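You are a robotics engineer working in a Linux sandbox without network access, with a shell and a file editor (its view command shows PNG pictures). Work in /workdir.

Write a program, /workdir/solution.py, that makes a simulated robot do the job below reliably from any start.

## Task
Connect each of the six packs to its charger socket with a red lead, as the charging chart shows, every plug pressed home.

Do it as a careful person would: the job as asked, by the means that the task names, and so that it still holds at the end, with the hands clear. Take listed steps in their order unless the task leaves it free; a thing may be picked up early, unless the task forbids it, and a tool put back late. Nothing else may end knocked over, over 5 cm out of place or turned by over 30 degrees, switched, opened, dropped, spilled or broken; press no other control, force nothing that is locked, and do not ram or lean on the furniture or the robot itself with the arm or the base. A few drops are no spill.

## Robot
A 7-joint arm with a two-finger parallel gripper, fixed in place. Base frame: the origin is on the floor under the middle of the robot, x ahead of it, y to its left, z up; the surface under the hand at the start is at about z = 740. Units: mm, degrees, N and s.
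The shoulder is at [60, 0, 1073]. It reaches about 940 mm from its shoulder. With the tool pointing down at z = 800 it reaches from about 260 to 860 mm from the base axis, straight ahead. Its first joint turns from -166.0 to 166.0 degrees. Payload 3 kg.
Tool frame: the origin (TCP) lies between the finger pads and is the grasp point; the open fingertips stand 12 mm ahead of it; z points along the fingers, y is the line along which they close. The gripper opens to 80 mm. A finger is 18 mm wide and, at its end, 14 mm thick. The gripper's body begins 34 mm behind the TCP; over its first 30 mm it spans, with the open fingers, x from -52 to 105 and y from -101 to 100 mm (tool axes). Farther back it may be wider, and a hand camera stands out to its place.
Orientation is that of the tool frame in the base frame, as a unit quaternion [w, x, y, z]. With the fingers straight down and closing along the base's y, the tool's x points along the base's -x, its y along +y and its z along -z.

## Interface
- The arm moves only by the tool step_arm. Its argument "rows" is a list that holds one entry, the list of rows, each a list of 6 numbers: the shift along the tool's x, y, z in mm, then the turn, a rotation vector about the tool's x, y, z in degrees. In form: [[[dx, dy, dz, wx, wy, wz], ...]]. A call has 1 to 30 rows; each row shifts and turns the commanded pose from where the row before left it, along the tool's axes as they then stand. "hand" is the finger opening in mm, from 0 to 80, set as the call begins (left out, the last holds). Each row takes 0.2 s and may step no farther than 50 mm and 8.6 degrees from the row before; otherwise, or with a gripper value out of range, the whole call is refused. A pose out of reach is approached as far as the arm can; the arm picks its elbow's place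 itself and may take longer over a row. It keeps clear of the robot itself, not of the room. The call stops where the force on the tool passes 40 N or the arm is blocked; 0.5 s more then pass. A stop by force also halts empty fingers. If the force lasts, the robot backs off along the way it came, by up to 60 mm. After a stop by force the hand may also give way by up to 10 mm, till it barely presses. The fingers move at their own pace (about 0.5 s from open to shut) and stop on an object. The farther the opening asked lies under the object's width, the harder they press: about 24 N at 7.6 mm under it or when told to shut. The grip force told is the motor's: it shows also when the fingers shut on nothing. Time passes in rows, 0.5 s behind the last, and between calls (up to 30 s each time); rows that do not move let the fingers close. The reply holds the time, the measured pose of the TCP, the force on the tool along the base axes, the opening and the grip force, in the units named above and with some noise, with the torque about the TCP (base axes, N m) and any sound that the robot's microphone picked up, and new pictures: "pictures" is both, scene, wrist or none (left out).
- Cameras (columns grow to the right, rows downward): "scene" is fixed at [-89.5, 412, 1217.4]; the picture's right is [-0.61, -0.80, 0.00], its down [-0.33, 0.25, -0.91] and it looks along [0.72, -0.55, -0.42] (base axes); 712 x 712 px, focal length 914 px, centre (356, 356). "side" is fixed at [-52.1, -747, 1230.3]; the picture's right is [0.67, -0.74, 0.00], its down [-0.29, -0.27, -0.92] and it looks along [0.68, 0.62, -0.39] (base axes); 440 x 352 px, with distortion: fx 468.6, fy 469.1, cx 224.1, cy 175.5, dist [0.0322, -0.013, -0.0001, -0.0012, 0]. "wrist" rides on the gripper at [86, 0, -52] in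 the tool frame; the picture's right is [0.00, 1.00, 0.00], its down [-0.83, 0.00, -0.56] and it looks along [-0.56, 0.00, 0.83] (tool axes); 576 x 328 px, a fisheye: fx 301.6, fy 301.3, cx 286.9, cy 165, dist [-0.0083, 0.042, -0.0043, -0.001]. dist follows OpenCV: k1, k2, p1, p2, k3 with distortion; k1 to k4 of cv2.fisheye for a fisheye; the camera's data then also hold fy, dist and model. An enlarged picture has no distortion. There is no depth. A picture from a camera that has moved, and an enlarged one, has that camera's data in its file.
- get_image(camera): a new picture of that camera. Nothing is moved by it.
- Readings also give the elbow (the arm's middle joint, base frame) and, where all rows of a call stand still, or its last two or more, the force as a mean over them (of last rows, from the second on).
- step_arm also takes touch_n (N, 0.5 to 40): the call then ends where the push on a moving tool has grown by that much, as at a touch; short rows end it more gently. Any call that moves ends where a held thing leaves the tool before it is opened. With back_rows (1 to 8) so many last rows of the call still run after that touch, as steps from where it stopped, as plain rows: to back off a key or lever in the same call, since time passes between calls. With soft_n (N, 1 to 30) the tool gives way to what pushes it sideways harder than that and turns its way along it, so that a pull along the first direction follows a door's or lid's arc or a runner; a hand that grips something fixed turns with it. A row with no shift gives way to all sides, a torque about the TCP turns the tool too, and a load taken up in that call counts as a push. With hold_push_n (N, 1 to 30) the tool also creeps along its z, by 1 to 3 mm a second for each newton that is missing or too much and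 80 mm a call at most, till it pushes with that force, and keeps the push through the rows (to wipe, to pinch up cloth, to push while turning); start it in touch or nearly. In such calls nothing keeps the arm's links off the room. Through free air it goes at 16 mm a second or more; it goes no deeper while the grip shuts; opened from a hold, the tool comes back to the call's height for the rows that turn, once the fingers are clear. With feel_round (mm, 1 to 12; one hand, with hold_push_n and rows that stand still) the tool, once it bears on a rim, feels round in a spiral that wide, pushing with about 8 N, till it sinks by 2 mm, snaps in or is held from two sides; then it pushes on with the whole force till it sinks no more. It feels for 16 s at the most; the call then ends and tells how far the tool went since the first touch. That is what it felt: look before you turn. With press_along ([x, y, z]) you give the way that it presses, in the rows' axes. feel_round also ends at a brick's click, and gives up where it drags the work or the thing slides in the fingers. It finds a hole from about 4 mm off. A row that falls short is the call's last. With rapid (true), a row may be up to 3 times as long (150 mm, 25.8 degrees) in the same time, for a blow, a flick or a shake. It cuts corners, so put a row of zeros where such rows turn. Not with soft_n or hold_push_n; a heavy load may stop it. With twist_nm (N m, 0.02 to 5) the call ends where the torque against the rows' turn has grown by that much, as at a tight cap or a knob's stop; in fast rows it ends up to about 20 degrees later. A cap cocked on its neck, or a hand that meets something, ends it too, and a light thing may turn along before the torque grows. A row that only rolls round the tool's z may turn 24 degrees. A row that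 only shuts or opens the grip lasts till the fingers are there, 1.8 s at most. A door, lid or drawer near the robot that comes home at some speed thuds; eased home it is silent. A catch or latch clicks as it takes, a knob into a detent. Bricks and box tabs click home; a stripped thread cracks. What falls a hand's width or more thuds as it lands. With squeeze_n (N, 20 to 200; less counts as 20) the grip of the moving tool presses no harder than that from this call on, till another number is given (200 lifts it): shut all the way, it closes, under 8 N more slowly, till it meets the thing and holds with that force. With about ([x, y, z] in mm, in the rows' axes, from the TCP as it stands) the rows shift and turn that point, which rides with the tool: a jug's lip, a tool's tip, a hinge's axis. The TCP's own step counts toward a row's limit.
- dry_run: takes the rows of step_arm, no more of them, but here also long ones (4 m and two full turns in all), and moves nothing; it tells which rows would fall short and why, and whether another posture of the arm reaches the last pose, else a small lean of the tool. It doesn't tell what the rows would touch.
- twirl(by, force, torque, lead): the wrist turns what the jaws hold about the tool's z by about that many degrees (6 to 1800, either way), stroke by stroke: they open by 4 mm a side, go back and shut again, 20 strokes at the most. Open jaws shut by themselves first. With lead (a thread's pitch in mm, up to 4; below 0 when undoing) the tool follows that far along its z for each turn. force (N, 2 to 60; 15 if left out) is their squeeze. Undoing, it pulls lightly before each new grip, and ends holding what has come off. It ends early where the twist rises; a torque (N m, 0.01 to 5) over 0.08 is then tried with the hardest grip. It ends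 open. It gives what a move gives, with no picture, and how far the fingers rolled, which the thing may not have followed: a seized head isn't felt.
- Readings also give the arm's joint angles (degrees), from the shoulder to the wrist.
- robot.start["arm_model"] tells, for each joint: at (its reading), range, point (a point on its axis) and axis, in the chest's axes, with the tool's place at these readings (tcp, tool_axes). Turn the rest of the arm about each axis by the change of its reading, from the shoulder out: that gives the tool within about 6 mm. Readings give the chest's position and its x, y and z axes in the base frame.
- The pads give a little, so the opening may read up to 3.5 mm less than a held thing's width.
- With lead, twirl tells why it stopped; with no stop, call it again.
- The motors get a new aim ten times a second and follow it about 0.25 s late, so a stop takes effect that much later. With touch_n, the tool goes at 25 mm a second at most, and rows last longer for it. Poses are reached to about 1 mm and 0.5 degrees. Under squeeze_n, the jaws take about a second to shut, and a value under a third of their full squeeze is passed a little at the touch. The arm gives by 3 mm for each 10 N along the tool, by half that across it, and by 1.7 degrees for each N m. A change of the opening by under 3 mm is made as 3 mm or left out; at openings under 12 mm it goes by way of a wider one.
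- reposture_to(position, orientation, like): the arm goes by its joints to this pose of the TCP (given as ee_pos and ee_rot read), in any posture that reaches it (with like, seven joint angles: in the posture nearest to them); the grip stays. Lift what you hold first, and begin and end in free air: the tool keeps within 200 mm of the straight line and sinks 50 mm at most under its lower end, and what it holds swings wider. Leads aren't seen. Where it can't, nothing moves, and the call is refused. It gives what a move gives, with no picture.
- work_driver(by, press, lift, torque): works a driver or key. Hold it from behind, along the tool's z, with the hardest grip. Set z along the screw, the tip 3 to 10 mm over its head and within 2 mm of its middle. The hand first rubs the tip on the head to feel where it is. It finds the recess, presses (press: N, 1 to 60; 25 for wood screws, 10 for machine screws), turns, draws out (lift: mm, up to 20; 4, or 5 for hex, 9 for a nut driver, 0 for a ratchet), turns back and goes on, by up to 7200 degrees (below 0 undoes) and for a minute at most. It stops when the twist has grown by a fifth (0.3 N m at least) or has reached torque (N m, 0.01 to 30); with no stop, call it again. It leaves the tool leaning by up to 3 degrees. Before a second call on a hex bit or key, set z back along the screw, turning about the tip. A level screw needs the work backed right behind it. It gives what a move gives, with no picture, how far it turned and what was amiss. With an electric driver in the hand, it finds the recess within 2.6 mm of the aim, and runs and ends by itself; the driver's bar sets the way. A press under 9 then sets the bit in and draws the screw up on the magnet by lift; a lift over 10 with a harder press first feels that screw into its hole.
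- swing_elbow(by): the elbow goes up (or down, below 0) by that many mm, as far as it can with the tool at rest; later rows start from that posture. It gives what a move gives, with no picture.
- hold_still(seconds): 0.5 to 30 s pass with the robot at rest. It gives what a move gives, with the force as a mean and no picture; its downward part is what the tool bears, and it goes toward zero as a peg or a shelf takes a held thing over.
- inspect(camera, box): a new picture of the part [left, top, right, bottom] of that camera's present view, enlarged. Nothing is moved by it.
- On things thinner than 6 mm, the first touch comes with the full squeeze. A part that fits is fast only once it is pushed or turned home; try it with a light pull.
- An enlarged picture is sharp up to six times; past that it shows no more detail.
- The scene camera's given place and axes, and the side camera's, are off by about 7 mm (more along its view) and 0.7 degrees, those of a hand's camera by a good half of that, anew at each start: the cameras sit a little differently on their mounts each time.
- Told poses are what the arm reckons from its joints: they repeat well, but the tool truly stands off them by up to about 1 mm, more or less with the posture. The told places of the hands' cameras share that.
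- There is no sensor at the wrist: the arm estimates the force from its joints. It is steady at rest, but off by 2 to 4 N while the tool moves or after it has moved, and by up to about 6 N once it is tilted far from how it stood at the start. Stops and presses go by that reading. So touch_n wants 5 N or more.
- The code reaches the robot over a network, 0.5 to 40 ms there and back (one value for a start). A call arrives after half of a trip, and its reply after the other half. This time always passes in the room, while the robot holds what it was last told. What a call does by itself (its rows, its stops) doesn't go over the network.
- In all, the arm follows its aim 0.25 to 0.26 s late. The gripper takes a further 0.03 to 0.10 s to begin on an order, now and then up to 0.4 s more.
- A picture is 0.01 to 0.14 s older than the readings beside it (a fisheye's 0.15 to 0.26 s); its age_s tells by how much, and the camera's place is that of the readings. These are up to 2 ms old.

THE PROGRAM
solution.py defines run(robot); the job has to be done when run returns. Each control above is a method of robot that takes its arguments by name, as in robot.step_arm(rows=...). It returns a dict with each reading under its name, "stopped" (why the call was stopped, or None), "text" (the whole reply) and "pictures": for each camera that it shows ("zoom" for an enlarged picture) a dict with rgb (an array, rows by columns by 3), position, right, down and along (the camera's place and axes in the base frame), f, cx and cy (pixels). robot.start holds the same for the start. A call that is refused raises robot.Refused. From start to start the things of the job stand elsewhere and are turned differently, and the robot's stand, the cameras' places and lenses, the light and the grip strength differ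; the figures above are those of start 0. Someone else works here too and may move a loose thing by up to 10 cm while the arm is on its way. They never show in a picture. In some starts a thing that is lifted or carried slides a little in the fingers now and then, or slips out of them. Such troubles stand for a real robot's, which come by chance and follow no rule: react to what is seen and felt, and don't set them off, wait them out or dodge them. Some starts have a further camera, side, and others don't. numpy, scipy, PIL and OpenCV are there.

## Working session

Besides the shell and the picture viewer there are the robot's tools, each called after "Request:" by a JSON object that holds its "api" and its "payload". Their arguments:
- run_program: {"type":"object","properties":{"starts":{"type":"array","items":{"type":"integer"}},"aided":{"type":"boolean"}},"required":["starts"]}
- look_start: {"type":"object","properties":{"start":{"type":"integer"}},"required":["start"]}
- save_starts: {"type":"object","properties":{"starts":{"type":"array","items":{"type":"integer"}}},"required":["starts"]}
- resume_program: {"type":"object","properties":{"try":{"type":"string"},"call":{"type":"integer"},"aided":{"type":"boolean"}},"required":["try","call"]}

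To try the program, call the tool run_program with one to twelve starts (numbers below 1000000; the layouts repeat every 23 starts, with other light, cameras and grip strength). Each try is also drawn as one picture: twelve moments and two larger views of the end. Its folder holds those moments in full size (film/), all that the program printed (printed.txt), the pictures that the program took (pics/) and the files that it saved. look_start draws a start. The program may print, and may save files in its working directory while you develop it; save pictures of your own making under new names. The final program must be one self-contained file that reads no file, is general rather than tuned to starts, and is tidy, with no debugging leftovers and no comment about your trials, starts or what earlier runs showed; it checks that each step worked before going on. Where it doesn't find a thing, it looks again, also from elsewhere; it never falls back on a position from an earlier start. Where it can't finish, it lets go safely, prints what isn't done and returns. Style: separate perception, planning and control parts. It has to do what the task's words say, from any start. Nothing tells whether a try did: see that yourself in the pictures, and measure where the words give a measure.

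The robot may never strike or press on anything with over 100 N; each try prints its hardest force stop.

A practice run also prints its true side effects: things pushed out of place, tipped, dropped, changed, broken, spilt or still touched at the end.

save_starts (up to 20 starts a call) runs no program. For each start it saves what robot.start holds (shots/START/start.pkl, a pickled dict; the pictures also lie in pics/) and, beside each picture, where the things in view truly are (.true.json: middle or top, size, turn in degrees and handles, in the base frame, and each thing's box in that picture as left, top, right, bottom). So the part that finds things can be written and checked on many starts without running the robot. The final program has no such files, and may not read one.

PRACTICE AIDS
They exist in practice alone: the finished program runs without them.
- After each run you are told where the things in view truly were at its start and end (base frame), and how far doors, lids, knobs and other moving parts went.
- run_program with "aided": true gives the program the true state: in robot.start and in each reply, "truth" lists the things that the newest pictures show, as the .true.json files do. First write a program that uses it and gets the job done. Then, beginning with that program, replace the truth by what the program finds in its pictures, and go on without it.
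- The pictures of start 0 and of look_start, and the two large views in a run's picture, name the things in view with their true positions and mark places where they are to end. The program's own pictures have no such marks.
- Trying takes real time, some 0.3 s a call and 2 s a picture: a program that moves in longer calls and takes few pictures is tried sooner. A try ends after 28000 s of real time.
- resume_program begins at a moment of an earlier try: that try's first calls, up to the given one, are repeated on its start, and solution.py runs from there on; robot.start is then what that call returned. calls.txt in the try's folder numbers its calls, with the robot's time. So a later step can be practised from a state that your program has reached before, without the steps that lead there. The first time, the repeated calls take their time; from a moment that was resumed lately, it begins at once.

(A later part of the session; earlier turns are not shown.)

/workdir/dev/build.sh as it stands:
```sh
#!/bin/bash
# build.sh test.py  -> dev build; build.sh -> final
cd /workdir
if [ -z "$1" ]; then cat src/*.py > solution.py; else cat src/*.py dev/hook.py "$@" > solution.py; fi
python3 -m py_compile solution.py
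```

```bash
cd /workdir && cat src/i_skills.py
```

```text
# ---------------------------------------------------------------------------
# Control: looking
# ---------------------------------------------------------------------------

def view_of(arm, site, target, distance, size, heading=180.0, tilt=30.0):
    """A view of a place, from as near to the wanted pose as the arm reaches."""
    heading = np.clip(heading, *np.add(site.headings(target), (12, -12)))
    poses = (viewpoint(target, distance * nearer, heading + swerve, tilt - less)
             for nearer in (1, 0.9, 0.75) for swerve in (0, -25, 25, -50, 50)
             for less in (0, 10, 20, 30, 40, -10, -20, -30) if tilt - less < STEEPEST_TILT)
    pose = next((pose for pose in poses if site.reaches(pose) and arm.can(*arm.way_to(pose))), None)
    if pose is None:
        raise Trouble("a place that has to be looked at is out of reach")
    arm.travel(pose, settle=3, hand=80)
    return arm.look(size)


def look_at(arm, site, *where):
    """A view in which only the loose plugs are yellow."""
    view = view_of(arm, site, *where)
    black_out(view, site.yellow_parts())
    return view


def rest(arm):
    """Take the empty hand up in front of the packs, with the arm in its plain posture."""
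    arm.move(at_level(arm.pose, max(arm.pose[2], TRAVEL_HEIGHT)))
    for _ in range(2):
        stopped = arm.move(pose_at((-85, 0.5 * arm.pose[1], 310), 180, 25))
        arm.unwind()
        if not stopped:
            return


def find_site(arm):
    """Look round till the station is found, and measure it."""
    scene = arm.robot.start["pictures"]["scene"]
    watched = scene["position"] + scene["along"] * (TABLE_GUESS - scene["position"][2]) / scene["along"][2]
    for swerve, away in itertools.product((0, 25, -25, 50, -50), (560, 480)):
        bearing = heading_of(watched) + swerve
        arm.move(viewpoint(towards(bearing) * away + UP * TABLE_GUESS, 410, 180 + bearing, 34), settle=2, hand=80)
        station = find_station(arm.look(440), TABLE_GUESS)
        if station is not None:
            arm.work_in(station)
            return measure_site(arm)
    raise Trouble("the charger and the packs are not to be seen")


def measure_site(arm):
    """Measure the sockets, and with them the camera's mount, from all round."""
    for shift in (0, 25, -25):
        views = []
        for y, distance, heading, tilt in ((0, 320, 180, 34), (0, 280, 95, 34), (0, 240, 95, 0),
                                           (0, 280, 270, 40), (60, 190, 270, 0), (-70, 190, 270, 0)):
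            arm.move(viewpoint(vec(ROW_GAP / 2, y + shift, 40), distance, heading, tilt), settle=3)
            views.append(arm.look(280))
        found = calibrate(views, level_frame(0, 0, 0, 0))
        if found is not None:
            arm.mount, station, sockets = found
            arm.work_in(station)
            return Site(arm.frame, sockets)
    raise Trouble("the sockets could not be measured")


def read_chart(arm, site):
    """For each pack the socket that the chart gives it."""
    for y, z in ((0, 300), (70, 330), (-70, 330), (0, 360)):
        packs = pack_colours(look_at(arm, site, vec(0, y / 2, PACK_TOP), z + 20, 328))
        arm.travel(pose_at((90, y, z), 180, -14), settle=3)
        swatches = chart_colours(arm.look(440))
        numbers = None if swatches is None else match_colours(packs, swatches)
        if numbers is not None:
            return [6 + number for number in numbers]
    raise Trouble("the chart could not be read")


def measure_plug(arm, site, rough):
    """A plug's frame from two close views, given roughly where it is."""
    middle = middle_of(rough)
    heading = np.clip(nearest_turn(heading_of(rough.axes[:, 0]), 225), *np.add(site.headings(middle), (50, -50)))
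    first = 38 if arm.pose[3] > heading else -38
    outlines = []
    site.missed.append(middle)
    for swerve, tilt in ((first, 0), (-first, 0), (0, 30), (2 * first, 15), (-2 * first, 15)):
        outline = outline_at(look_at(arm, site, middle, 275, 110, heading + swerve, tilt), middle, 26)
        if outline is not None:
            fits = [fit_anyhow([other, outline], meeting_point([other, outline])) for other in outlines]
            plug, miss = min(fits, key=lambda fit: fit[1], default=(None, np.inf))
            if miss < 1.0 and -3 < lowest_point(plug) < 130:
                site.missed.pop()
                return plug
            outlines.append(outline)
    raise Trouble("a plug is not seen clearly where it was")


def trace_lead(arm, site, pack):
    """Look from several sides till the lead in a pack can be followed.  Returns the cables and the lead's path.

    If its end stays unclear, only the first part of the path is returned."""
    side, views = site.trailing[pack], []
    for x, y, swerve, tilt in ((-30, 50, 0, 32), (-30, 60, -65, 8), (-10, 40, 0, 0), (-30, 40, 65, 8),
                               (50, 70, 20, 32), (50, -60, 0, 28), (-30, -60, -30, 20)):
        target = vec(x, site.sockets[pack][1] + side * y, 45)
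        views.append(look_at(arm, site, target, 325, 328, 180 + side * swerve, tilt))
        if len(views) > 3:
            cables = Cables(views)
            path, clear = cables.follow(site.plug_in(pack))
            if clear:
                return cables, path
    return cables, path[:28]


def measure_end(arm, site, path):
    """The plug at the end of a traced lead; None if the trace stops short of it or it is not seen clearly."""
    rough = plug_at_end(path)
    if len(path) * STRIDE < CABLE_LENGTH - 20:
        return None
    try:
        plug = measure_plug(arm, site, rough)
    except Trouble:
        return None
    ends = along_plug(plug, np.arange(BOOT_END - 12, BOOT_END + 12))
    return plug if cdist(ends, path[-1:]).min() < 8 and plug.axes[:, 0] @ rough.axes[:, 0] > 0.6 else None


def see_held(arm, reach):
    """The plug in the hand, in the tool's frame, given about how far it reaches beyond the TCP; None if unclear."""
    arm.stay(2)
    if arm.opening < PLUG_THICKNESS - 3.5:
        raise Trouble("the plug has slipped out of the fingers")
    return fit_held(arm.look(138, at=(287, 259)), reach if arm.opening < PLUG_WIDTH - 4 else None)


def measure_held(arm, reach):
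    """The plug in the hand, looked at against another background if need be."""
    for _ in range(2):
        held = see_held(arm, reach)
        if held is not None:
            return held
        arm.go(arm.pose + vec(-12, 0, 5, 0, 0, 0))
    raise Trouble("the plug in the hand is not seen clearly")


def measure_again(arm, held):
    """The upright plug in the hand once more.  A change counts when it is also seen against another background."""
    seen = [held]
    for _ in range(4):
        now = see_held(arm, reach_of(held))
        if now is not None and dip_of(now) > 40:
            if any(abs(dip_of(now) - dip_of(before)) < 6 and np.linalg.norm(now.origin - before.origin) < 2.2
                   for before in seen):
                return now
            seen.append(now)
        arm.go(arm.pose + vec(-11, 0, 0, 0, 0, 0))
    return held


def check_plugs(arm, site):
    """Look at all plugs from several sides, and note those that are out or not home.  Returns the views."""
    rest(arm)
    sides = ((75, 95, 5), (-75, 95, 5), (-75, 180, 0), (75, 180, 0), (75, 270, 5), (-75, 270, 5))
    views = [view_of(arm, site, vec(ROW_GAP / 2, y, 60), 250, 280, heading, tilt) for y, heading, tilt in sides]
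    seats = {socket: seat_of(views, site.plug_in(socket)) for socket in site.plugged}
    for socket in [socket for socket in seats if seats[socket] is None]:
        if seen_empty(views, site.sockets[socket]):
            site.plugged.discard(socket)
        else:
            views += [view_of(arm, site, site.sockets[socket] + PLUG_LENGTH * UP, 240, 280, heading, tilt)
                      for heading, tilt in ((270, 25), (225, 5), (180, 25), (135, 5), (95, 25))]
            seats[socket] = seat_of(views, site.plug_in(socket))
    site.unseated = {socket: seats[socket] for socket in site.plugged if not is_home(seats[socket])}
    return views


# ---------------------------------------------------------------------------
# Control: handling
# ---------------------------------------------------------------------------

def come_down(arm, pose):
    arm.move(pose, step=4, touch_n=7)
    if arm.tool.origin[2] > pose[2] + 4:
        raise Trouble("the fingers came down on something")


def follow_plug(arm, site, grasp):
    """Go after a free plug if the hand, bearing on its cable, has pushed it ahead.  Returns the grasp as it is then."""
    for _ in range(3):
        arm.stay(2)
        view = arm.look(220, at=(287, 218))
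        black_out(view, site.yellow_parts())
        plug = plug_near(view, grasp.plug)
        moved = plug is not None and np.linalg.norm(along_plug(plug, 27) - along_plug(grasp.plug, 27)) > 5.5
        better = grasp_like(site, grasp, plug) if moved else None
        if better is None:
            break
        grasp = better
        arm.go(raised(arm.pose, 12), raised(grasp.pose, 12), step=6, swing=4, hand=grasp.opening)
        come_down(arm, grasp.pose)
    return grasp


def pick(arm, site, grasp):
    """Lower the open fingers round a thing and shut them on it.  Returns the grasp as it was made.

    A lead's free plug may give way to the hand, and may roll over as the fingers shut."""
    site.tried.append(grasp.pose)
    back = pose_at(UP - min(np.tan(np.radians(grasp.pose[4])), 0) * towards(grasp.pose[3]), 0)
    hover = grasp.pose + 60 * back
    arm.travel(at_level(hover, max(hover[2], TRAVEL_HEIGHT + 15)), hand=grasp.opening)
    arm.unwind()
    arm.go(hover)
    arm.go(grasp.pose + 14 * back, step=15)
    come_down(arm, grasp.pose)
    widths = [grasp.width]
    if site.anchor is not None and grasp.plug is not None:
        grasp, widths = follow_plug(arm, site, grasp), [PLUG_WIDTH, PLUG_THICKNESS]
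    if arm.stay(4, hand=0):
        arm.move(raised(grasp.pose, 1.5), step=4)
        arm.stay(4, hand=0)
    if not (arm.holding and any(width - 3.5 < arm.opening < width + 3 for width in widths)):
        arm.stay(3, hand=grasp.opening)
        raise Trouble("the fingers did not shut on what they were meant to")
    return grasp


def let_go(arm, ahead=0, wide=0):
    """Open the fingers a little and take the hand up.

    A cable may catch on the pads: where there is room, the hand first draws ahead, or opens wide on the way."""
    opening = min(arm.opening + 16, 80)
    if arm.stay(3, hand=opening):
        arm.stay(3, hand=opening)
    aside = arm.pose + pose_at(ahead * (towards(arm.pose[3]) + UP / 4), 0)
    arm.go(aside, raised(aside, 30), step=8)
    if wide > opening:
        arm.stay(3, hand=wide)
    arm.move(at_level(arm.pose, max(arm.pose[2], TRAVEL_HEIGHT)), step=20)


def lay_out(arm, site, heading, y):
    """Take the held lead to the free part of the table and lay it down along the packs, trailing the hand to y."""
    here = arm.pose
    arm.go(at_level(here, max(here[2], 90)), pose_at((LAY_OUT_X, here[1], max(here[2], 190)), here[3]),
           pose_at((LAY_OUT_X, here[1] * 0.7, 270), heading), pose_at((LAY_OUT_X, -1.1 * y, 270), heading),
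           step=22, settle=2)
    if not arm.holding:
        raise Trouble("a lead has slipped out of the fingers")
    set_down(arm, pose_at((LAY_OUT_X, y, 0), heading, *here[4:]))
    site.note_laid()


def set_down(arm, pose):
    """Put down what the hand holds: go down to a pose, or till the table is felt or just under the fingers."""
    down = at_level(pose, max(pose[2], fingertip_drop(tool_frame(pose).axes, arm.opening) + 1))
    arm.go(at_level(down, max(down[2] + 10, 42)), step=18)
    arm.move(down, step=4, touch_n=7)
    let_go(arm, wide=60)


def carry_round(arm, anchor, goal, length=CABLE_LENGTH):
    """Lift the held end of a lead and take it round its anchor to above a goal."""
    way = orbit(anchor, arm.pose, goal, length)
    arm.go(at_level(arm.pose, max(arm.pose[2] + 10, way[0][2] - 20)), *way, step=12, swing=6)


def draw_forward(arm, site, cables, path):
    """Pinch a plugged lead's cable and put its free end down in front of the packs."""
    grasp = best_grasp(site, among(cables, path, pinch_grasps(path)))
    if grasp is None:
        raise Trouble("the hand has no room at the free end of a lead")
    pick(arm, site, grasp)
    at = int(np.argmin(cdist(path, grasp.pose[None, :3])))
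    azimuth = draw_azimuth(site.anchor, plug_at_end(path), grasp.pose[3], site.laid)
    place = front_place(site.anchor, azimuth, at * STRIDE)
    carry_round(arm, site.anchor, place, at * STRIDE)
    set_down(arm, at_level(place, (CABLE_LENGTH - at * STRIDE) / 2))
    site.note_laid()


def drag(arm, site, grasp):
    """Pinch a cable beside the station and pull its lead along the table, away from it."""
    pick(arm, site, grasp)
    arm.go(raised(grasp.pose, 3), raised(off_station(grasp.pose), 3), step=8)
    let_go(arm)


def rake(arm, site, start):
    """Bring the shut fingers down beside the station and sweep a plug or a cable away from it."""
    site.tried.append(start)
    end = off_station(start)
    arm.travel(at_level(end, 130), hand=0)
    arm.go(at_level(0.8 * start + 0.2 * end, 70), raised(start, 14), step=12)
    arm.move(start, step=4, touch_n=7)
    arm.go(at_level(end, arm.pose[2] + 0.3), step=8)
    arm.go(at_level(end, 130), step=20)


def swivel_pose(arm, site, place):
    """A spot of the table and a heading, near to those of a pose, at which the arm can swivel a plug."""
    stages = ((60, 15), (30, -33), (30, 0), (60, 15), (120, 10))
    for pose in swivel_poses(site, place):
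        if arm.can(*(pose + vec(0, 0, z, 0, tilt, 0) for z, tilt in stages)):
            return pose
    raise Trouble("the arm has no room to swivel a plug")


def stand_up(arm, site, expected, place):
    """Swivel the plug upright in the fingers, with its tip on the table, about in a given pose.

    expected tells about how the plug lies in the hand."""
    arm.go(at_level(arm.pose, max(arm.pose[2], 50)), step=15)
    spot = swivel_pose(arm, site, place)
    lookout = spot + vec(0, 0, 60, 0, 15, 0)
    arm.go(lookout, step=15, swing=5)
    held = measure_held(arm, reach_of(expected))
    if abs(dip_of(held) - dip_of(expected)) > 7:
        held = expected
    load = np.clip(0.42 * arm.reply["gripper_force"] + 1, 12, 20)
    for attempt in range(7):
        if (attempt > 0 and abs(dip_of(held) - 90.5) < 4 + 1.5 * attempt) or held.origin[2] < 20:
            break
        path = swivel_path(held, spot[:3], spot[3], load)
        arm.go(raised(path[0], 14), step=15)
        arm.move(*path, step=3, swing=5, settle=1)
        reach = arm.tool.origin[2]
        arm.go(raised(path[-1], 15), lookout, step=15)
        before, held = held, measure_held(arm, reach)
        if (90 - dip_of(held)) / (90 - dip_of(before)) > 0.5:
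            load = min(load + 3.5, 26)
    if not stands_upright(held):
        raise Trouble("the plug would not stand upright in the fingers")
    return held


def push_down(arm, force, unloaded):
    """Lower the tool till it bears so much more than unloaded.  Returns the height it has then."""
    for _ in range(10):
        missing = force + unloaded - arm.force[2]
        if missing < 1.5 or arm.move(raised(arm.pose, -np.clip(missing * GIVE, 1, 4)), step=2):
            break
    return arm.tool.origin[2]


def press_in(arm, aim, wiggle):
    """From above a socket, feel for its hole with the held plug and press it in.  Whether it has snapped home."""
    arm.go(raised(aim, 20), step=12)
    arm.go(raised(aim, 3), step=5, settle=1)
    unloaded, heard = arm.force[2], len(arm.sounds)
    arm.move(raised(aim, -3), step=2)
    arm.move(*stirring(aim, wiggle))
    if push_down(arm, 17, unloaded) < aim[2] - 1.2:
        for force in (21, 26):
            push_down(arm, force, unloaded)
            if "snap" in arm.sounds[heard:] and arm.tool.origin[2] < aim[2] - 5:
                arm.move(at_level(arm.pose, arm.tool.origin[2] - 1), step=4)
                return True
    arm.move(raised(aim, 10), step=4)
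    return False


def press_home(arm, held, socket, height):
    """From a little way off a socket, bring the held plug over it at this height and press it home.

    Returns None when it is home; else the hand comes back, and what is returned is how it holds the plug."""
    lookout = arm.pose
    for number, (dx, dy) in enumerate(((0, 0), (0, 0), (0, 2.2), (0, -2.2), (1.8, 0), (-1.8, 0))):
        held = measure_again(arm, held)
        if not stands_upright(held):
            break
        mouth = over_socket(held, socket + [dx, dy, 0], lookout[3])
        arm.go(at_level(mouth, height), step=12)
        if press_in(arm, mouth, 3 * (number > 0)):
            return None
        arm.go(at_level(mouth, height), lookout, step=12)
    return held


def plug_into_pack(arm, site, held, pack, heading):
    """Stand the held plug up, let the lead hang, trail it up to a pack from the front and press the plug in."""
    socket, side = site.sockets[pack], trailing_side(heading)
    place = pose_at(arm.pose[:3], np.clip(heading, arm.pose[3] - 45, arm.pose[3] + 45))
    heading = heading if across_width(held) else 360
    for _ in range(2):
        held = stand_up(arm, site, held, place)
        arm.go(at_level(arm.pose, 120), pose_at((-155, socket[1] - 20 * side, 250), heading), step=25, settle=2)
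        arm.go(pose_at((-60, socket[1] - 10 * side, 90), heading), step=15)
        held = press_home(arm, held, socket, 88)
        if held is None:
            site.note_plugged(pack)
            site.trailing[pack] = side
            return let_go(arm)
        arm.go(pose_at((LAY_OUT_X, socket[1] - 60 * side, 200), heading), at_level(place, 120), step=18)
    raise Trouble("a plug would not go into its pack")


def plug_into_charger(arm, site, held, place, socket):
    """Stand a lead's free plug up near a place, carry it round its pack and press it into the charger."""
    anchor, target = site.anchor, site.sockets[socket]
    behind = 1 if target[1] < anchor[1] else -1
    for _ in range(3):
        held = stand_up(arm, site, held, place)
        if "pop" in arm.sounds:
            raise Trouble("a plug has come out of its socket")
        heading = 180 + 90 * behind if across_width(held) else 360
        lookout = target + ([-35, 0, 0] if across_width(held) else [-25, 25 * behind, 0])
        way = [arm.pose] + orbit(anchor, arm.pose, over_socket(held, lookout, heading))
        arm.go(*way, step=12, swing=6)
        try:
            held = press_home(arm, held, target, tether_height(anchor, over_socket(held, target, heading)))
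        finally:
            if held is not None and arm.holding:
                arm.go(at_level(arm.pose, tether_height(anchor, arm.pose)), *way[::-1], step=12, swing=6)
        if held is None:
            site.note_plugged(socket)
            return let_go(arm, ahead=22 if heading == 360 else 0)
    raise Trouble("a plug would not go into the charger")


def reseat(arm, site, cables, socket, seat):
    """Grip a plug that stands out or askew, right it and press it home."""
    grasp = pick(arm, site, pressing_grasp(site, cables, socket, seat))
    mouth, unloaded = pose_at(site.sockets[socket] + SEATED_GRIP * UP, grasp.pose[3]), arm.force[2]
    arm.move(at_level(mouth, grasp.pose[2] - 1), step=2, swing=3)
    if push_down(arm, 24, unloaded) < mouth[2] - 4:
        arm.move(at_level(arm.pose, arm.tool.origin[2] - 1), step=4)
    elif not any(press_in(arm, mouth + pose_at(shift * towards(mouth[3]), 0), 3) for shift in (0, 2.2, -2.2, 4, -4)):
        site.plugged.discard(socket)
        raise Trouble("a plug would not go back into its socket")
    let_go(arm)


def unplug(arm, site, socket):
    """Pull a plug out of its socket and lift its lead clear of the others."""
    grasp = seated_grasps(site, socket, np.zeros(3))[0]
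    pick(arm, site, grasp)
    site.plugged.discard(socket)
    arm.go(raised(grasp.pose, 20), step=4)
    arm.go(at_level(grasp.pose, 270), step=15)


def free_the_hand(arm, site):
    """Put down in front of the packs whatever the hand holds; take it up, open wide so that no cable catches."""
    here = arm.pose
    if arm.holding:
        spot, height = pose_at(free_spot(site, here, here[3]), here[3]), max(here[2], 120)
        if here[0] > -60:
            arm.move(at_level(here, height), pose_at((-60, here[1], 120), here[3]), step=15)
        arm.move(at_level(spot, 55), step=15)
        arm.move(at_level(spot, 14), step=5, touch_n=6)
        with suppress(Trouble):
            let_go(arm, wide=60)
    elif here[2] < 100 and site.room(raised(here, 30), 70) > 3:
        arm.move(raised(here, 30), step=8)
        arm.stay(3, hand=70)
    arm.move(at_level(arm.pose, max(arm.pose[2], TRAVEL_HEIGHT)), step=12)
```

```bash
cd /workdir && cat src/j_job.py src/h_arm.py && cat dev/hook.py
```

```text
# ---------------------------------------------------------------------------
# The job
# ---------------------------------------------------------------------------

def move_lead(arm, site, view, grasp, heading=270):
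    """Lay out a loose lead by about this grasp, or only drag it clear.  A plug is first measured closely."""
    if grasp.plug is not None:
        rough, grasp = grasp.plug, best_grasp(site, carrying_grasps(measure_plug(arm, site, grasp.plug)), view)
        if grasp is None:
            return site.missed.append(middle_of(rough))
    elif is_for_dragging(site, grasp.pose[:3]):
        return drag(arm, site, grasp)
    pick(arm, site, grasp)
    return lay_out(arm, site, *laying(grasp, heading))


def fetch_lead(arm, site, side):
    """Bring a loose lead, best from this side of the station, to the free part of the table or a step nearer to it."""
    for x, y in ((50, 260), (50, -260), (-110, 320), (-110, -320), (170, 200), (170, -200), (60, 400), (60, -400)):
        view = look_at(arm, site, vec(x, y * side, 0), 370, 328)
        plugs, stretches = loose_plugs(view), cable_stretches(view)
        grasp = best_hold(site, view, plugs, stretches)
        if grasp is not None:
            return move_lead(arm, site, view, grasp)
        start = best_rake(site, plugs, stretches)
        if start is not None:
            return rake(arm, site, start)
    site.start_afresh()
    raise Trouble("no loose lead is found")


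def take_loose_lead(arm, site, side):
    """Grip a lead, best one for this side, by a plug that points the way the hand will face at the pack.

    Returns the grasp and that heading."""
    for swerve, tilt in ((0, 30), (0, 30), (25, 20), (-25, 20), (0, 10), (0, 30)):
        rest(arm)
        view = look_at(arm, site, vec(-110, 0, 0), 370, 440, 180 + swerve, tilt)
        plugs = [plug for plug in loose_plugs(view) if in_front(middle_of(plug))]
        stretches = [(place, way, lead) for place, way, lead in cable_stretches(view)
                     if in_front(lead.origin + [20, 0, 0])]
        ends = laid_ends(site, view, plugs, side)
        for plug, heading in ends[:1 if site.laid < 3 else 3]:
            grasp = first_grasp(site, measure_plug(arm, site, plug)) if lies_ready(site, plug, heading) else None
            if grasp is not None:
                pick(arm, site, grasp)
                return grasp, heading
        plug, heading = ends[0] if ends else (None, 270)
        grasp = None if plug is None or site.misled(plug) else best_grasp(site, carrying_grasps(plug), view)
        grasp = grasp or best_hold(site, view, plugs, stretches)
        if grasp is None:
            fetch_lead(arm, site, side)
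        else:
            move_lead(arm, site, view, grasp, heading)
    raise Trouble("no lead could be laid out")


def begin_lead(arm, site, chart):
    """Plug a loose lead into one of the free packs."""
    packs = set(range(6)) - site.plugged
    grasp, heading = take_loose_lead(arm, site, side_of(next_pack(chart, packs)))
    plug_into_pack(arm, site, arm.tool.relative(grasp.plug), next_pack(chart, packs, trailing_side(heading)), heading)


def finish_lead(arm, site, pack, socket):
    """Plug a lead's free end into the charger or, where it can't be gripped for that, draw it to the front."""
    rest(arm)
    cables, path = trace_lead(arm, site, pack)
    grasp = second_grasp(site, cables, path, measure_end(arm, site, path))
    if grasp is None:
        return draw_forward(arm, site, cables, path)
    grasp = pick(arm, site, grasp)
    held = arm.tool.relative(grasp.plug)
    if grasp.pose[0] > PACK_FRONT:
        place = front_place(site.anchor, 135 if grasp.pose[3] < 180 else 225, CABLE_LENGTH)
        carry_round(arm, site.anchor, place)
    else:
        place = turned_along(site.anchor, grasp.pose, free_spot(site, grasp.pose, 180))
    return plug_into_charger(arm, site, held, place, socket)


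def advance(arm, site, chart, attempts):
    """Finish the lead that is half done, or begin the next.  A lead that can't be finished is taken out again."""
    half_done = [pack for pack, socket in enumerate(chart) if (pack in site.plugged) != (socket in site.plugged)]
    site.anchor = None
    if not half_done:
        return begin_lead(arm, site, chart)
    pack = half_done[0]
    attempts[pack] += 1
    if pack in site.plugged and attempts[pack] % 9:
        site.anchor = site.sockets[pack]
        return finish_lead(arm, site, pack, chart[pack])
    unplug(arm, site, pack if pack in site.plugged else chart[pack])
    return lay_out(arm, site, 270, -110)


def secure_plugs(arm, site, presses):
    """Look at the plugs, and press home one that is not.  Returns whether nothing is left to be done."""
    arm.sounds.clear()
    views = check_plugs(arm, site)
    for socket, seat in site.unseated.items():
        if seat is not None and presses[socket] < 3:
            presses[socket] += 1
            reseat(arm, site, Cables(views), socket, seat)
            return False
    return len(site.plugged) == 12


def connect_all(arm, site, chart):
    """Join the packs to their sockets.  The plugs are checked at the end, and when one is heard to pop out."""
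    attempts, presses = Counter(), Counter()
    for _ in range(MOST_STEPS):
        try:
            if len(site.plugged) < 12 and "pop" not in arm.sounds:
                advance(arm, site, chart, attempts)
            elif secure_plugs(arm, site, presses):
                return
        except Trouble as trouble:
            print(f"Not yet: {trouble}.")
            free_the_hand(arm, site)
    with suppress(Trouble):
        check_plugs(arm, site)


def report(site, chart):
    for pack, socket in enumerate(chart):
        if not {pack, socket} <= site.plugged:
            state = "NOT connected"
        elif {pack, socket} & set(site.unseated):
            state = "connected, but a plug is NOT seen to be home"
        else:
            state = "connected"
        print(f"Pack {pack + 1} from the left, charger socket {socket - 5}: {state}.")


def run(robot):
    arm = Arm(robot)
    try:
        site = find_site(arm)
        chart = read_chart(arm, site)
    except Trouble as trouble:
        print(f"No pack is connected: {trouble}.")
        return
    connect_all(arm, site, chart)
    rest(arm)
    report(site, chart)


# ---------------------------------------------------------------------------
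# Control: the arm
# ---------------------------------------------------------------------------

class Arm:
    """Moves the tool through poses (x, y, z, heading, tilt, lean) of the working frame."""

    def __init__(self, robot):
        self.robot = robot
        self.frame = level_frame(0, 0, 0, 0)
        self.mount = np.zeros(6)
        self.gains = None
        self.sounds = []
        self.reply = robot.start
        self.aim = self.tool

    @property
    def tool(self):
        w, x, y, z = self.reply["ee_rot"]
        return self.frame.relative(Frame(vec(*self.reply["ee_pos"]), Rotation.from_quat([x, y, z, w]).as_matrix()))

    @property
    def pose(self):
        """The commanded pose; its heading counts the turns of the wrist."""
        joints = self.reply["joint angles"]
        wound = 180 + joints[0] + joints[2] - joints[6] - heading_of(self.frame.axes[:, 0])
        heading, dip, roll = Rotation.from_matrix(self.aim.axes).as_euler("ZYX", degrees=True)
        return pose_at(self.aim.origin, nearest_turn(heading, wound), -dip, roll % 360 - 180)

    @property
    def force(self):
        return vec(*self.reply["force"]) @ self.frame.axes

    @property
    def opening(self):
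        return self.reply["grip_width"]

    @property
    def holding(self):
        return 2.5 < self.opening < 25 and self.reply["gripper_force"] > 10

    def work_in(self, frame):
        """Make a frame, told in the present working frame, the working frame."""
        self.aim = frame.relative(self.aim)
        self.frame = self.frame.carry(frame)

    def _send(self, rows, end, **options):
        try:
            self.reply = self.robot.step_arm(rows=[rows], **options)
        except self.robot.Refused as refusal:
            return str(refusal)
        self.sounds += str(self.reply.get("heard") or "").replace(",", " ").split()
        short = "out of reach" in self.reply["text"] or np.linalg.norm(self.tool.origin - end.origin) > 18
        stopped = self.reply["stopped"] or ("it fell short" if short else None)
        self.aim = self.tool if stopped else end
        return stopped

    def _rows(self, poses, step, swing):
        """The rows that lead through the poses in straight lines, and where each of them ends."""
        rows, aims, here = [], [self.aim], self.pose
        for pose in poses:
            change = pose - here
            count = int(max(np.linalg.norm(change[:3]) / step, abs(change[3:]).sum() / swing)) + 1
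            for part in np.arange(1, count + 1) / count:
                wanted = aims[-1].relative(tool_frame(here + part * change))
                # The robot takes rows to a tenth; what is rounded off is made up in the next row.
                row = np.round([*wanted.origin, *Rotation.from_matrix(wanted.axes).as_rotvec(degrees=True)], 1)
                rows.append(row.tolist())
                aims.append(aims[-1].carry(Frame(row[:3], turn(row[3:]))))
            here = pose
        return rows, aims[1:]

    def can(self, *poses):
        """Whether the arm, from its present posture, can go through these few poses."""
        try:
            return "fall short" not in self.robot.dry_run(rows=[self._rows(poses, 200, 30)[0]])["text"]
        except self.robot.Refused:
            return False

    def move(self, *poses, step=40.0, swing=8.0, settle=0, **options):
        """Go through the poses.  Returns why it stopped short, or None."""
        rows, aims = self._rows(poses, step, swing)
        rows += [[0.0] * 6] * settle
        aims += aims[-1:] * settle
        for first in range(0, len(rows), 30):
            stopped = self._send(rows[first:first + 30], aims[:first + 30][-1], **options)
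            if stopped:
                return stopped
        return None

    def go(self, *poses, **options):
        """Go through the poses in free air, and make sure of getting there."""
        stopped = self.move(*poses, **options)
        if stopped:
            raise Trouble(f"the arm was stopped on its way ({stopped})")

    def stay(self, rows=1, **options):
        return self._send([[0.0] * 6] * rows, self.aim, **options)

    def unwind(self):
        """In free air, bring the elbow back into the arm's plane if it has wandered off sideways."""
        joints, position, orientation = (self.reply[key] for key in ("joint angles", "ee_pos", "ee_rot"))
        if abs(joints[2]) > 20:
            bearing = heading_of(position)
            wrist = 180 + bearing - self.pose[3] - heading_of(self.frame.axes[:, 0])
            like = [bearing, -15.0, 0.0, joints[3], 0.0, 55.0, float(wrist)]
            try:
                self.reply = self.robot.reposture_to(position=position, orientation=orientation, like=like)
            except self.robot.Refused:
                return
            self.aim = self.tool

    def look(self, size, at=(288, 164)):
        """An enlarged picture of a square of the hand camera's view."""
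        half = size // 2
        box = [max(at[0] - half, 0), max(at[1] - half, 0), min(at[0] + half, 576), min(at[1] + half, 328)]
        picture = self.robot.inspect(camera="wrist", box=box)["pictures"]["zoom"]
        if self.gains is None:
            self.gains = white_balance(picture["rgb"])
        axes = Rotation.from_matrix(np.array([picture[key] for key in ("right", "down", "along")]).T).as_matrix()
        told = self.tool.relative(self.frame.relative(Frame(vec(*picture["position"]), axes)))
        return View(picture["rgb"].astype(np.float32) * self.gains, self.tool, told,
                    picture["f"], vec(picture["cx"], picture["cy"]), self.mount)

    def way_to(self, goal):
        """The poses that lead to a goal over the top of the leads."""
        return [at_level(pose, TRAVEL_HEIGHT) for pose in (self.pose, goal) if pose[2] < TRAVEL_HEIGHT] + [goal]

    def travel(self, goal, **options):
        self.go(*self.way_to(goal), **options)

# ---- dev hooks
import pickle, time, sys, traceback
LOG=[];G={};JOINTS=[]
import builtins
DBG=open('dbg.txt','w',buffering=1)
def show(*a): builtins.print(*a);builtins.print(*a,file=DBG)
def print(*a):
    builtins.print(*a,file=DBG)
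    if str(a[0]).startswith(('ENDED','Not ','No pack')) or 'NOT' in str(a[0]) or G.get('loud'): builtins.print(f"{G['arm'].reply['time_s']:.0f}s",*a)
SCENES=True
np.set_printoptions(precision=1,suppress=True,linewidth=200)
_look=Arm.look
def look(self,size,at=(288,164)):
    v=_look(self,size,at)
    f=sys._getframe(1);tag=f.f_code.co_name
    k=1
    while tag in('look_at','view_of','<listcomp>'): k+=1;tag=sys._getframe(k).f_code.co_name
    LOG.append(dict(tag=tag,t=self.reply['time_s'],jpg=cv2.imencode('.png',np.clip(v.rgb,0,255).astype(np.uint8))[1],tool=(v.tool.origin,v.tool.axes),told=(v.told.origin,v.told.axes),f=v.focal,c=v.centre,mount=v.mount.copy(),frame=(self.frame.origin,self.frame.axes),gains=self.gains,opening=self.opening,plugged=sorted(G['site'].plugged) if 'site' in G else []))
    G['arm']=self
    return v
Arm.look=look
def save(**extra):
    if 'site' in G: extra.update(sockets=G['site'].sockets)
    pickle.dump(dict(log=LOG,joints=JOINTS,**extra),open('log.pkl','wb'))
def descr(p): 
    a=p.axes; return f"{along_plug(p,19)} h{heading_of(a[:,0]):.0f} p{np.degrees(np.arcsin(-a[2,0])):.0f} r{np.degrees(np.arctan2(a[2,1],a[2,2])):.0f}"
def say(*a): print(f"{G['arm'].reply['time_s']:.0f}s",*a)
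def aided(arm): return arm.robot.start.get('truth') is not None
def truths(arm):
    if not aided(arm): return []
    return [(arm.frame.inward(t['centre']),t.get('yaw'),t.get('tilt')) for t in arm.robot.get_image(camera='scene').get('truth') or [] if 'plug' in t['name']]
def near(arm,c):
    return ' '.join(f"err{c-p} tilt{t}" for p,y,t in truths(arm) if np.linalg.norm(p-c)<20)
def seats(arm):
    T=truths(arm);out=''
    for k in sorted(G['site'].plugged):
        c=along_plug(G['site'].plug_in(k),19)
        for p,y,t in T:
            if np.linalg.norm(p-c)<20: out+=f" {'pc'[k//6]}{k%6+1}:{(p-c)[2]:.1f}/{t}"
    return out
def scene(arm,tag='scene'):
    if not SCENES: return
    if 'cam' not in G: G['cam']=arm.robot.get_image(camera='scene')['pictures']['scene']
    c=G['cam']
    P=arm.frame.outward(vec(0,np.clip(arm.tool.origin[1],-150,150)*0.5,60))-c['position']
    u=np.array([P@c['right'],P@c['down']])/(P@c['along'])*c['f']+[c['cx'],c['cy']]
    u=np.clip(u,200,510).astype(int).tolist()
    pic=arm.robot.inspect(camera='scene',box=[u[0]-200,u[1]-200,u[0]+200,u[1]+200])['pictures']['zoom']
    LOG.append(dict(tag=tag,t=arm.reply['time_s'],jpg=cv2.imencode('.png',pic['rgb'])[1]))
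def wrap(name,after=None,before=None):
    f=globals()[name]
    def g(*a,**k):
        if before: before(*a,**k)
        try: r=f(*a,**k)
        except Trouble as t:
            if not getattr(t,'seen',0): t.seen=1;say('TROUBLE in',name,t,G['arm'].pose,G['arm'].opening,G['arm'].reply['joint angles'] if 'short' in str(t) else '');scene(G['arm'],'trouble')
            raise
        if after: after(r,*a,**k)
        return r
    globals()[name]=g
def _site(r,arm):
    G['site']=r;print('CAL=',(arm.mount.round(3).tolist(),arm.frame.origin.round(2).tolist(),round(heading_of(arm.frame.axes[:,0]),3),arm.gains.astype(float).round(4).tolist()),r.sockets[6:].mean(0))
wrap('measure_site',_site)
wrap('measure_plug',lambda r,arm,*a:say('plug',descr(r),near(arm,along_plug(r,19))))
def _held(r,arm,reach):
    tr=''
    if not across_width(r) or G.get('tr'): tr=' '.join(f"TRUE{arm.tool.inward(p)-along_plug(r,19)}t{t}" for p,y,t in truths(arm) if np.linalg.norm(p-arm.tool.origin)<30)
    say(' held',r.origin,tr,f"felt{reach-reach_of(r):.1f}",f"{dip_of(r):.0f}",'W' if across_width(r) else 'T')
wrap('see_held',lambda r,arm,reach:say(' held UNCLEAR -1 ?') if r is None else _held(r,arm,reach))
wrap('pick',lambda g,arm,s,g0:say('pick',g.pose,'w',arm.opening,f"dz{arm.tool.origin[2]-g.pose[2]:.1f}",arm.reply['gripper_force']))
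_pd=push_down
def push_down(arm,force,unl):
    z=_pd(arm,force,unl)
    if 'aim' in G: G['pk'].append(f"{force}:{z-G['aim'][2]:.1f}")
    if force==17 and z>G['aim'][2]-3: G['pk'].append(f"tool{arm.tool.origin-G['aim'][:3]} F{arm.force} M{vec(*arm.reply['moment'])@arm.frame.axes} "+' '.join(f"TRUE{p-G['sock']}t{t}" for p,y,t in truths(arm) if np.linalg.norm(p-arm.tool.origin)<30));scene(arm,'stuck')
    return z
def _pre(arm,aim,w): G['aim']=aim;G['pk']=[]
wrap('press_in',lambda r,arm,aim,w:print('   peck',r,*G['pk']),_pre)
wrap('press_home',None,lambda arm,held,s,h:G.update(sock=s))
wrap('check_plugs',lambda r,arm,site:say('CHECK',site.unseated,len(site.plugged),seats(arm)))
wrap('reseat',lambda r,arm,site,c,k,s:(say('RESEAT',k,s,arm.sounds,seats(arm)),scene(arm,'reseat')))
wrap('swivel_pose',lambda r,arm,site,p:abs(r-next(swivel_poses(site,p))).sum()>1 and say('SWIVEL moved',r,p))
_send=Arm._send
def send(self,rows,end,**o):
    n=len(self.sounds);r=_send(self,rows,end,**o);G['arm']=self;JOINTS.append((self.reply['time_s'],sys._getframe(3).f_code.co_name,self.pose,self.reply['joint angles'],self.force,self.opening))
    if r and not ('touch_n' in o and 'force on the tool c' in str(r)): say('STOP',sys._getframe(2).f_code.co_name,sys._getframe(3).f_code.co_name,str(r)[:70],self.pose,self.force,self.opening)
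    if set(self.sounds[n:])-{'snap'}: say('HEARD',self.sounds[n:],sys._getframe(2).f_code.co_name,sys._getframe(3).f_code.co_name,self.pose)
    return r
Arm._send=send
wrap('plug_into_pack',lambda r,arm,site,h,k,hd:(say(f'PACK {k+1}',seats(arm)),scene(arm,'pack')))
wrap('plug_into_charger',lambda r,arm,site,h,pl,c:(say(f'CHARGER {c-5}',seats(arm)),scene(arm,'charger')))
wrap('unplug',lambda r,arm,*a:(say('UNPLUGGED',arm.sounds,seats(arm)),scene(arm,'unplug')))
for n in ('lay_out','stand_up','take_loose_lead','fetch_lead','measure_held','finish_lead','begin_lead'): wrap(n)
wrap('rake',lambda r,arm,site,p:(say('RAKED',p),scene(arm,'rake')))
wrap('drag',lambda r,arm,site,g:(say('DRAGGED',g.pose),scene(arm,'rake')))
def _traced(r,arm,site,pack):
    c,p=r;e=plug_at_end(p);G['path']=p;LOG[-1]['path']=p
    say('trace',len(c.views),len(p),descr(e),near(arm,along_plug(e,19)))
wrap('trace_lead',_traced)
wrap('measure_end',lambda r,arm,s,p:say('END none') if r is None else print('   end off',f"{cdist(along_plug(r,np.arange(BOOT_END-12,BOOT_END+12)),p[-1:]).min():.1f} {r.axes[:,0]@plug_at_end(p).axes[:,0]:.2f}"))
wrap('second_grasp',lambda r,site,c,p,plug:r is not None and c.crowding(r.taken(),p)>0 and print('   crowded',c.crowding(r.taken(),p)))
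wrap('draw_forward',lambda r,arm,*a:(say('DRAWN',arm.pose),scene(arm,'drawn')))
_unwind=Arm.unwind
def unwind(self):
    j=self.reply['joint angles'];_unwind(self)
    if abs(self.reply['joint angles'][2])>35: say('UNWIND failed',j,self.reply['joint angles'],self.pose)
Arm.unwind=unwind
wrap('plug_near',lambda r,v,p:say('near none') if r is None else say('near',f"off{np.linalg.norm(along_plug(r,27)-along_plug(p,27)):.1f}",descr(r),near(G['arm'],along_plug(r,19))))
MOST_STEPS=26
_run=run
def run(robot):
    try:
        _run(robot)
    except Trouble as t: print('ENDED',t)
    finally:
        G['loud']=0
        if 'site' in G: show('END',len(G['site'].plugged),G['site'].unseated,seats(G['arm']));G['truth']=truths(G['arm'])
        save(truth=G.get('truth'))
def resume(robot,cal,plugged=()):
    mount,origin,heading,gains=cal
    arm=Arm(robot);arm.mount=vec(*mount);arm.work_in(level_frame(*origin,heading));arm.gains=np.array(gains,np.float32)
    site=Site(arm.frame,nominal_sockets());site.plugged=set(plugged);G['resumed']=1;G.update(arm=arm,site=site);return arm,site
```

```bash
cd /workdir && grep -n MOST_STEPS src/*.py && cat dev/none.py && dev/build.sh dev/none.py
```

```text
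src/a_head.py:67:MOST_STEPS = 45
src/j_job.py:114:    for _ in range(MOST_STEPS):
```

Request:
{"api": "run_program", "payload": {"starts": [264,250,245,124], "aided": true}}

```text
start 264: the program ran to its end; ended at 1281 s after 955 calls; force stops 0; side effects: none; picture: runs/065_start264/film.png
truly, at the start (base frame, mm): charging lead middle [698.0, 170.0, 746.0]; yellow plug middle [786.0, 124.0, 745.0], turned -107.0 degrees; yellow plug middle [589.0, 185.0, 745.0], turned -107.0 degrees; charging lead middle [603.0, 273.0, 743.0]; yellow plug middle [706.0, 284.0, 745.0], turned -84.0 degrees; yellow plug middle [501.0, 262.0, 745.0], turned -84.0 degrees; charging lead middle [707.0, 336.0, 743.0]; yellow plug middle [809.0, 345.0, 745.0], turned -85.0 degrees; yellow plug middle [604.0, 328.0, 745.0], turned -85.0 degrees; charging lead middle [603.0, -201.0, 744.0]; yellow plug middle [706.0, -188.0, 746.0], turned -83.0 degrees; yellow plug middle [500.0, -213.0, 745.0], turned -84.0 degrees; charging lead middle [663.0, -227.0, 744.0]; yellow plug middle [766.0, -232.0, 745.0], turned -92.0 degrees; yellow plug middle [559.0, -217.0, 746.0], turned -97.0 degrees; charging lead middle [638.0, -289.0, 743.0]
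truly, at the end (base frame, mm): charging lead middle [633.0, 87.0, 829.0]; yellow plug middle [569.0, 81.0, 784.0], turned 180.0 degrees; yellow plug middle [667.0, 132.0, 802.0], turned -180.0 degrees; charging lead middle [632.0, -11.0, 826.0]; yellow plug middle [667.0, -68.0, 802.0], turned -179.0 degrees; yellow plug middle [569.0, 31.0, 784.0], turned 1.0 degrees; charging lead middle [618.0, -91.0, 842.0]; yellow plug middle [569.0, -68.0, 784.0], turned 0.0 degrees; yellow plug middle [666.0, -119.0, 802.0], turned 0.0 degrees; charging lead middle [634.0, 24.0, 828.0]; yellow plug middle [569.0, -18.0, 784.0], turned -1.0 degrees; yellow plug middle [667.0, 81.0, 802.0], turned 180.0 degrees; charging lead middle [631.0, 89.0, 834.0]; yellow plug middle [569.0, 132.0, 784.0], turned 1.0 degrees; yellow plug middle [666.0, 32.0, 802.0], turned -179.0 degrees; charging lead middle [630.0, -77.0, 834.0]
END 12 {}  p1:-0.1/1 p2:-0.1/2 p3:-0.1/1 p4:-0.1/1 p5:-0.1/0 c1:0.1/0 c2:0.1/1 c3:0.1/1 c5:0.1/0 c6:0.1/3

start 250: the program ran to its end; ended at 1340 s after 991 calls; force stops 0; side effects: none; picture: runs/065_start250/film.png
truly, at the start (base frame, mm): charging lead middle [703.0, 227.0, 743.0]; yellow plug middle [802.0, 255.0, 745.0], turned -74.0 degrees; yellow plug middle [604.0, 198.0, 745.0], turned -74.0 degrees; charging lead middle [569.0, 234.0, 743.0]; yellow plug middle [665.0, 270.0, 745.0], turned -70.0 degrees; yellow plug middle [472.0, 198.0, 745.0], turned -70.0 degrees; charging lead middle [626.0, 335.0, 743.0]; yellow plug middle [725.0, 365.0, 745.0], turned -73.0 degrees; yellow plug middle [528.0, 306.0, 745.0], turned -73.0 degrees; charging lead middle [637.0, -166.0, 743.0]; yellow plug middle [730.0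, -129.0, 745.0], turned -76.0 degrees; yellow plug middle [530.0, -179.0, 745.0], turned -76.0 degrees; charging lead middle [608.0, -223.0, 743.0]; yellow plug middle [710.0, -215.0, 745.0], turned -85.0 degrees; yellow plug middle [505.0, -231.0, 745.0], turned -85.0 degrees; charging lead middle [625.0, -307.0, 743.0]
truly, at the end (base frame, mm): charging lead middle [568.0, 74.0, 839.0]; yellow plug middle [616.0, 32.0, 802.0], turned 179.0 degrees; yellow plug middle [519.0, 132.0, 784.0], turned 1.0 degrees; charging lead middle [582.0, -10.0, 827.0]; yellow plug middle [616.0, -68.0, 802.0], turned -179.0 degrees; yellow plug middle [519.0, 32.0, 784.0], turned 1.0 degrees; charging lead middle [566.0, 102.0, 847.0]; yellow plug middle [617.0, 132.0, 802.0], turned 0.0 degrees; yellow plug middle [519.0, 82.0, 784.0], turned 0.0 degrees; charging lead middle [574.0, -76.0, 840.0]; yellow plug middle [519.0, -118.0, 784.0], turned 0.0 degrees; yellow plug middle [616.0, -18.0, 802.0], turned -179.0 degrees; charging lead middle [581.0, 25.0, 830.0]; yellow plug middle [519.0, -18.0, 784.0], turned -1.0 degrees; yellow plug middle [617.0, 82.0, 802.0], turned 180.0 degrees; charging lead middle [568.0, -84.0, 843.0]
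588s Not yet: the fingers did not shut on what they were meant to.
END 12 {}  p1:0.1/0 p2:0.1/0 p3:0.1/1 p4:0.1/1 p6:0.1/1 c1:0.1/0 c2:0.1/3 c3:0.1/0 c4:0.1/0 c5:0.1/2

start 245: the program ran to its end; ended at 1347 s after 972 calls; force stops 1, the hardest at 40 N; side effects: none; picture: runs/065_start245/film.png
truly, at the start (base frame, mm): charging lead middle [603.0, 139.0, 743.0]; yellow plug middle [699.0, 120.0, 745.0], turned -93.0 degrees; yellow plug middle [494.0, 132.0, 745.0], turned -93.0 degrees; charging lead middle [550.0, 210.0, 743.0]; yellow plug middle [651.0, 226.0, 745.0], turned -81.0 degrees; yellow plug middle [448.0, 195.0, 745.0], turned -81.0 degrees; charging lead middle [575.0, 283.0, 743.0]; yellow plug middle [678.0, 286.0, 745.0], turned -89.0 degrees; yellow plug middle [472.0, 281.0, 745.0], turned -89.0 degrees; charging lead middle [534.0, -256.0, 747.0]; yellow plug middle [635.0, -246.0, 745.0], turned -84.0 degrees; yellow plug middle [430.0, -266.0, 745.0], turned -84.0 degrees; charging lead middle [648.0, -279.0, 751.0]; yellow plug middle [751.0, -285.0, 745.0], turned -93.0 degrees; yellow plug middle [545.0, -273.0, 745.0], turned -93.0 degrees; charging lead middle [615.0, -346.0, 743.0]
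truly, at the end (base frame, mm): charging lead middle [565.0, 37.0, 834.0]; yellow plug middle [519.0, 82.0, 784.0], turned -179.0 degrees; yellow plug middle [617.0, -18.0, 802.0], turned -1.0 degrees; charging lead middle [581.0, -61.0, 827.0]; yellow plug middle [616.0, -118.0, 802.0], turned -179.0 degrees; yellow plug middle [519.0, -18.0, 784.0], turned 1.0 degrees; charging lead middle [569.0, -139.0, 841.0]; yellow plug middle [519.0, -118.0, 784.0], turned 0.0 degrees; yellow plug middle [616.0, -168.0, 802.0], turned 0.0 degrees; charging lead middle [583.0, -26.0, 827.0]; yellow plug middle [519.0, -68.0, 784.0], turned -1.0 degrees; yellow plug middle [617.0, 32.0, 802.0], turned 180.0 degrees; charging lead middle [568.0, 53.0, 846.0]; yellow plug middle [519.0, 32.0, 784.0], turned -180.0 degrees; yellow plug middle [616.0, 82.0, 802.0], turned 180.0 degrees; charging lead middle [579.0, -127.0, 833.0]
END 12 {}  p1:0.5/1 p2:0.5/0 p3:0.5/1 p4:0.5/1 p5:0.5/0 c1:0.6/2 c2:0.6/1 c3:0.6/0 c5:0.6/1 c6:0.6/1

start 124: the program ran to its end; ended at 1359 s after 1011 calls; force stops 0; side effects: none; picture: runs/065_start124/film.png
truly, at the start (base frame, mm): charging lead middle [748.0, 78.0, 743.0]; yellow plug middle [855.0, 42.0, 745.0], turned -105.0 degrees; yellow plug middle [656.0, 97.0, 745.0], turned -104.0 degrees; charging lead middle [646.0, 146.0, 743.0]; yellow plug middle [745.0, 176.0, 745.0], turned -74.0 degrees; yellow plug middle [548.0, 115.0, 745.0], turned -72.0 degrees; charging lead middle [812.0, 195.0, 743.0]; yellow plug middle [905.0, 153.0, 745.0], turned -115.0 degrees; yellow plug middle [717.0, 235.0, 745.0], turned -112.0 degrees; charging lead middle [780.0, -275.0, 744.0]; yellow plug middle [873.0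, -239.0, 745.0], turned -83.0 degrees; yellow plug middle [668.0, -263.0, 745.0], turned -83.0 degrees; charging lead middle [747.0, -342.0, 743.0]; yellow plug middle [850.0, -341.0, 745.0], turned -90.0 degrees; yellow plug middle [644.0, -342.0, 745.0], turned -90.0 degrees; charging lead middle [745.0, -395.0, 743.0]
truly, at the end (base frame, mm): charging lead middle [676.0, -19.0, 836.0]; yellow plug middle [619.0, 32.0, 784.0], turned -179.0 degrees; yellow plug middle [716.0, -68.0, 802.0], turned 0.0 degrees; charging lead middle [681.0, -115.0, 825.0]; yellow plug middle [716.0, -169.0, 802.0], turned -180.0 degrees; yellow plug middle [619.0, -68.0, 784.0], turned 1.0 degrees; charging lead middle [670.0, 0.0, 843.0]; yellow plug middle [717.0, 33.0, 802.0], turned 0.0 degrees; yellow plug middle [619.0, -18.0, 784.0], turned 0.0 degrees; charging lead middle [673.0, -172.0, 816.0]; yellow plug middle [619.0, -218.0, 784.0], turned -2.0 degrees; yellow plug middle [716.0, -118.0, 802.0], turned 179.0 degrees; charging lead middle [684.0, -77.0, 826.0]; yellow plug middle [619.0, -118.0, 784.0], turned 0.0 degrees; yellow plug middle [717.0, -19.0, 802.0], turned 179.0 degrees; charging lead middle [668.0, -187.0, 845.0]
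END 12 {}  p1:0.6/1 p2:0.6/1 p3:0.6/1 p4:0.6/1 p6:0.6/0 c1:0.6/4 c2:0.6/3 c3:0.6/1 c4:0.6/0 c5:0.6/3
```

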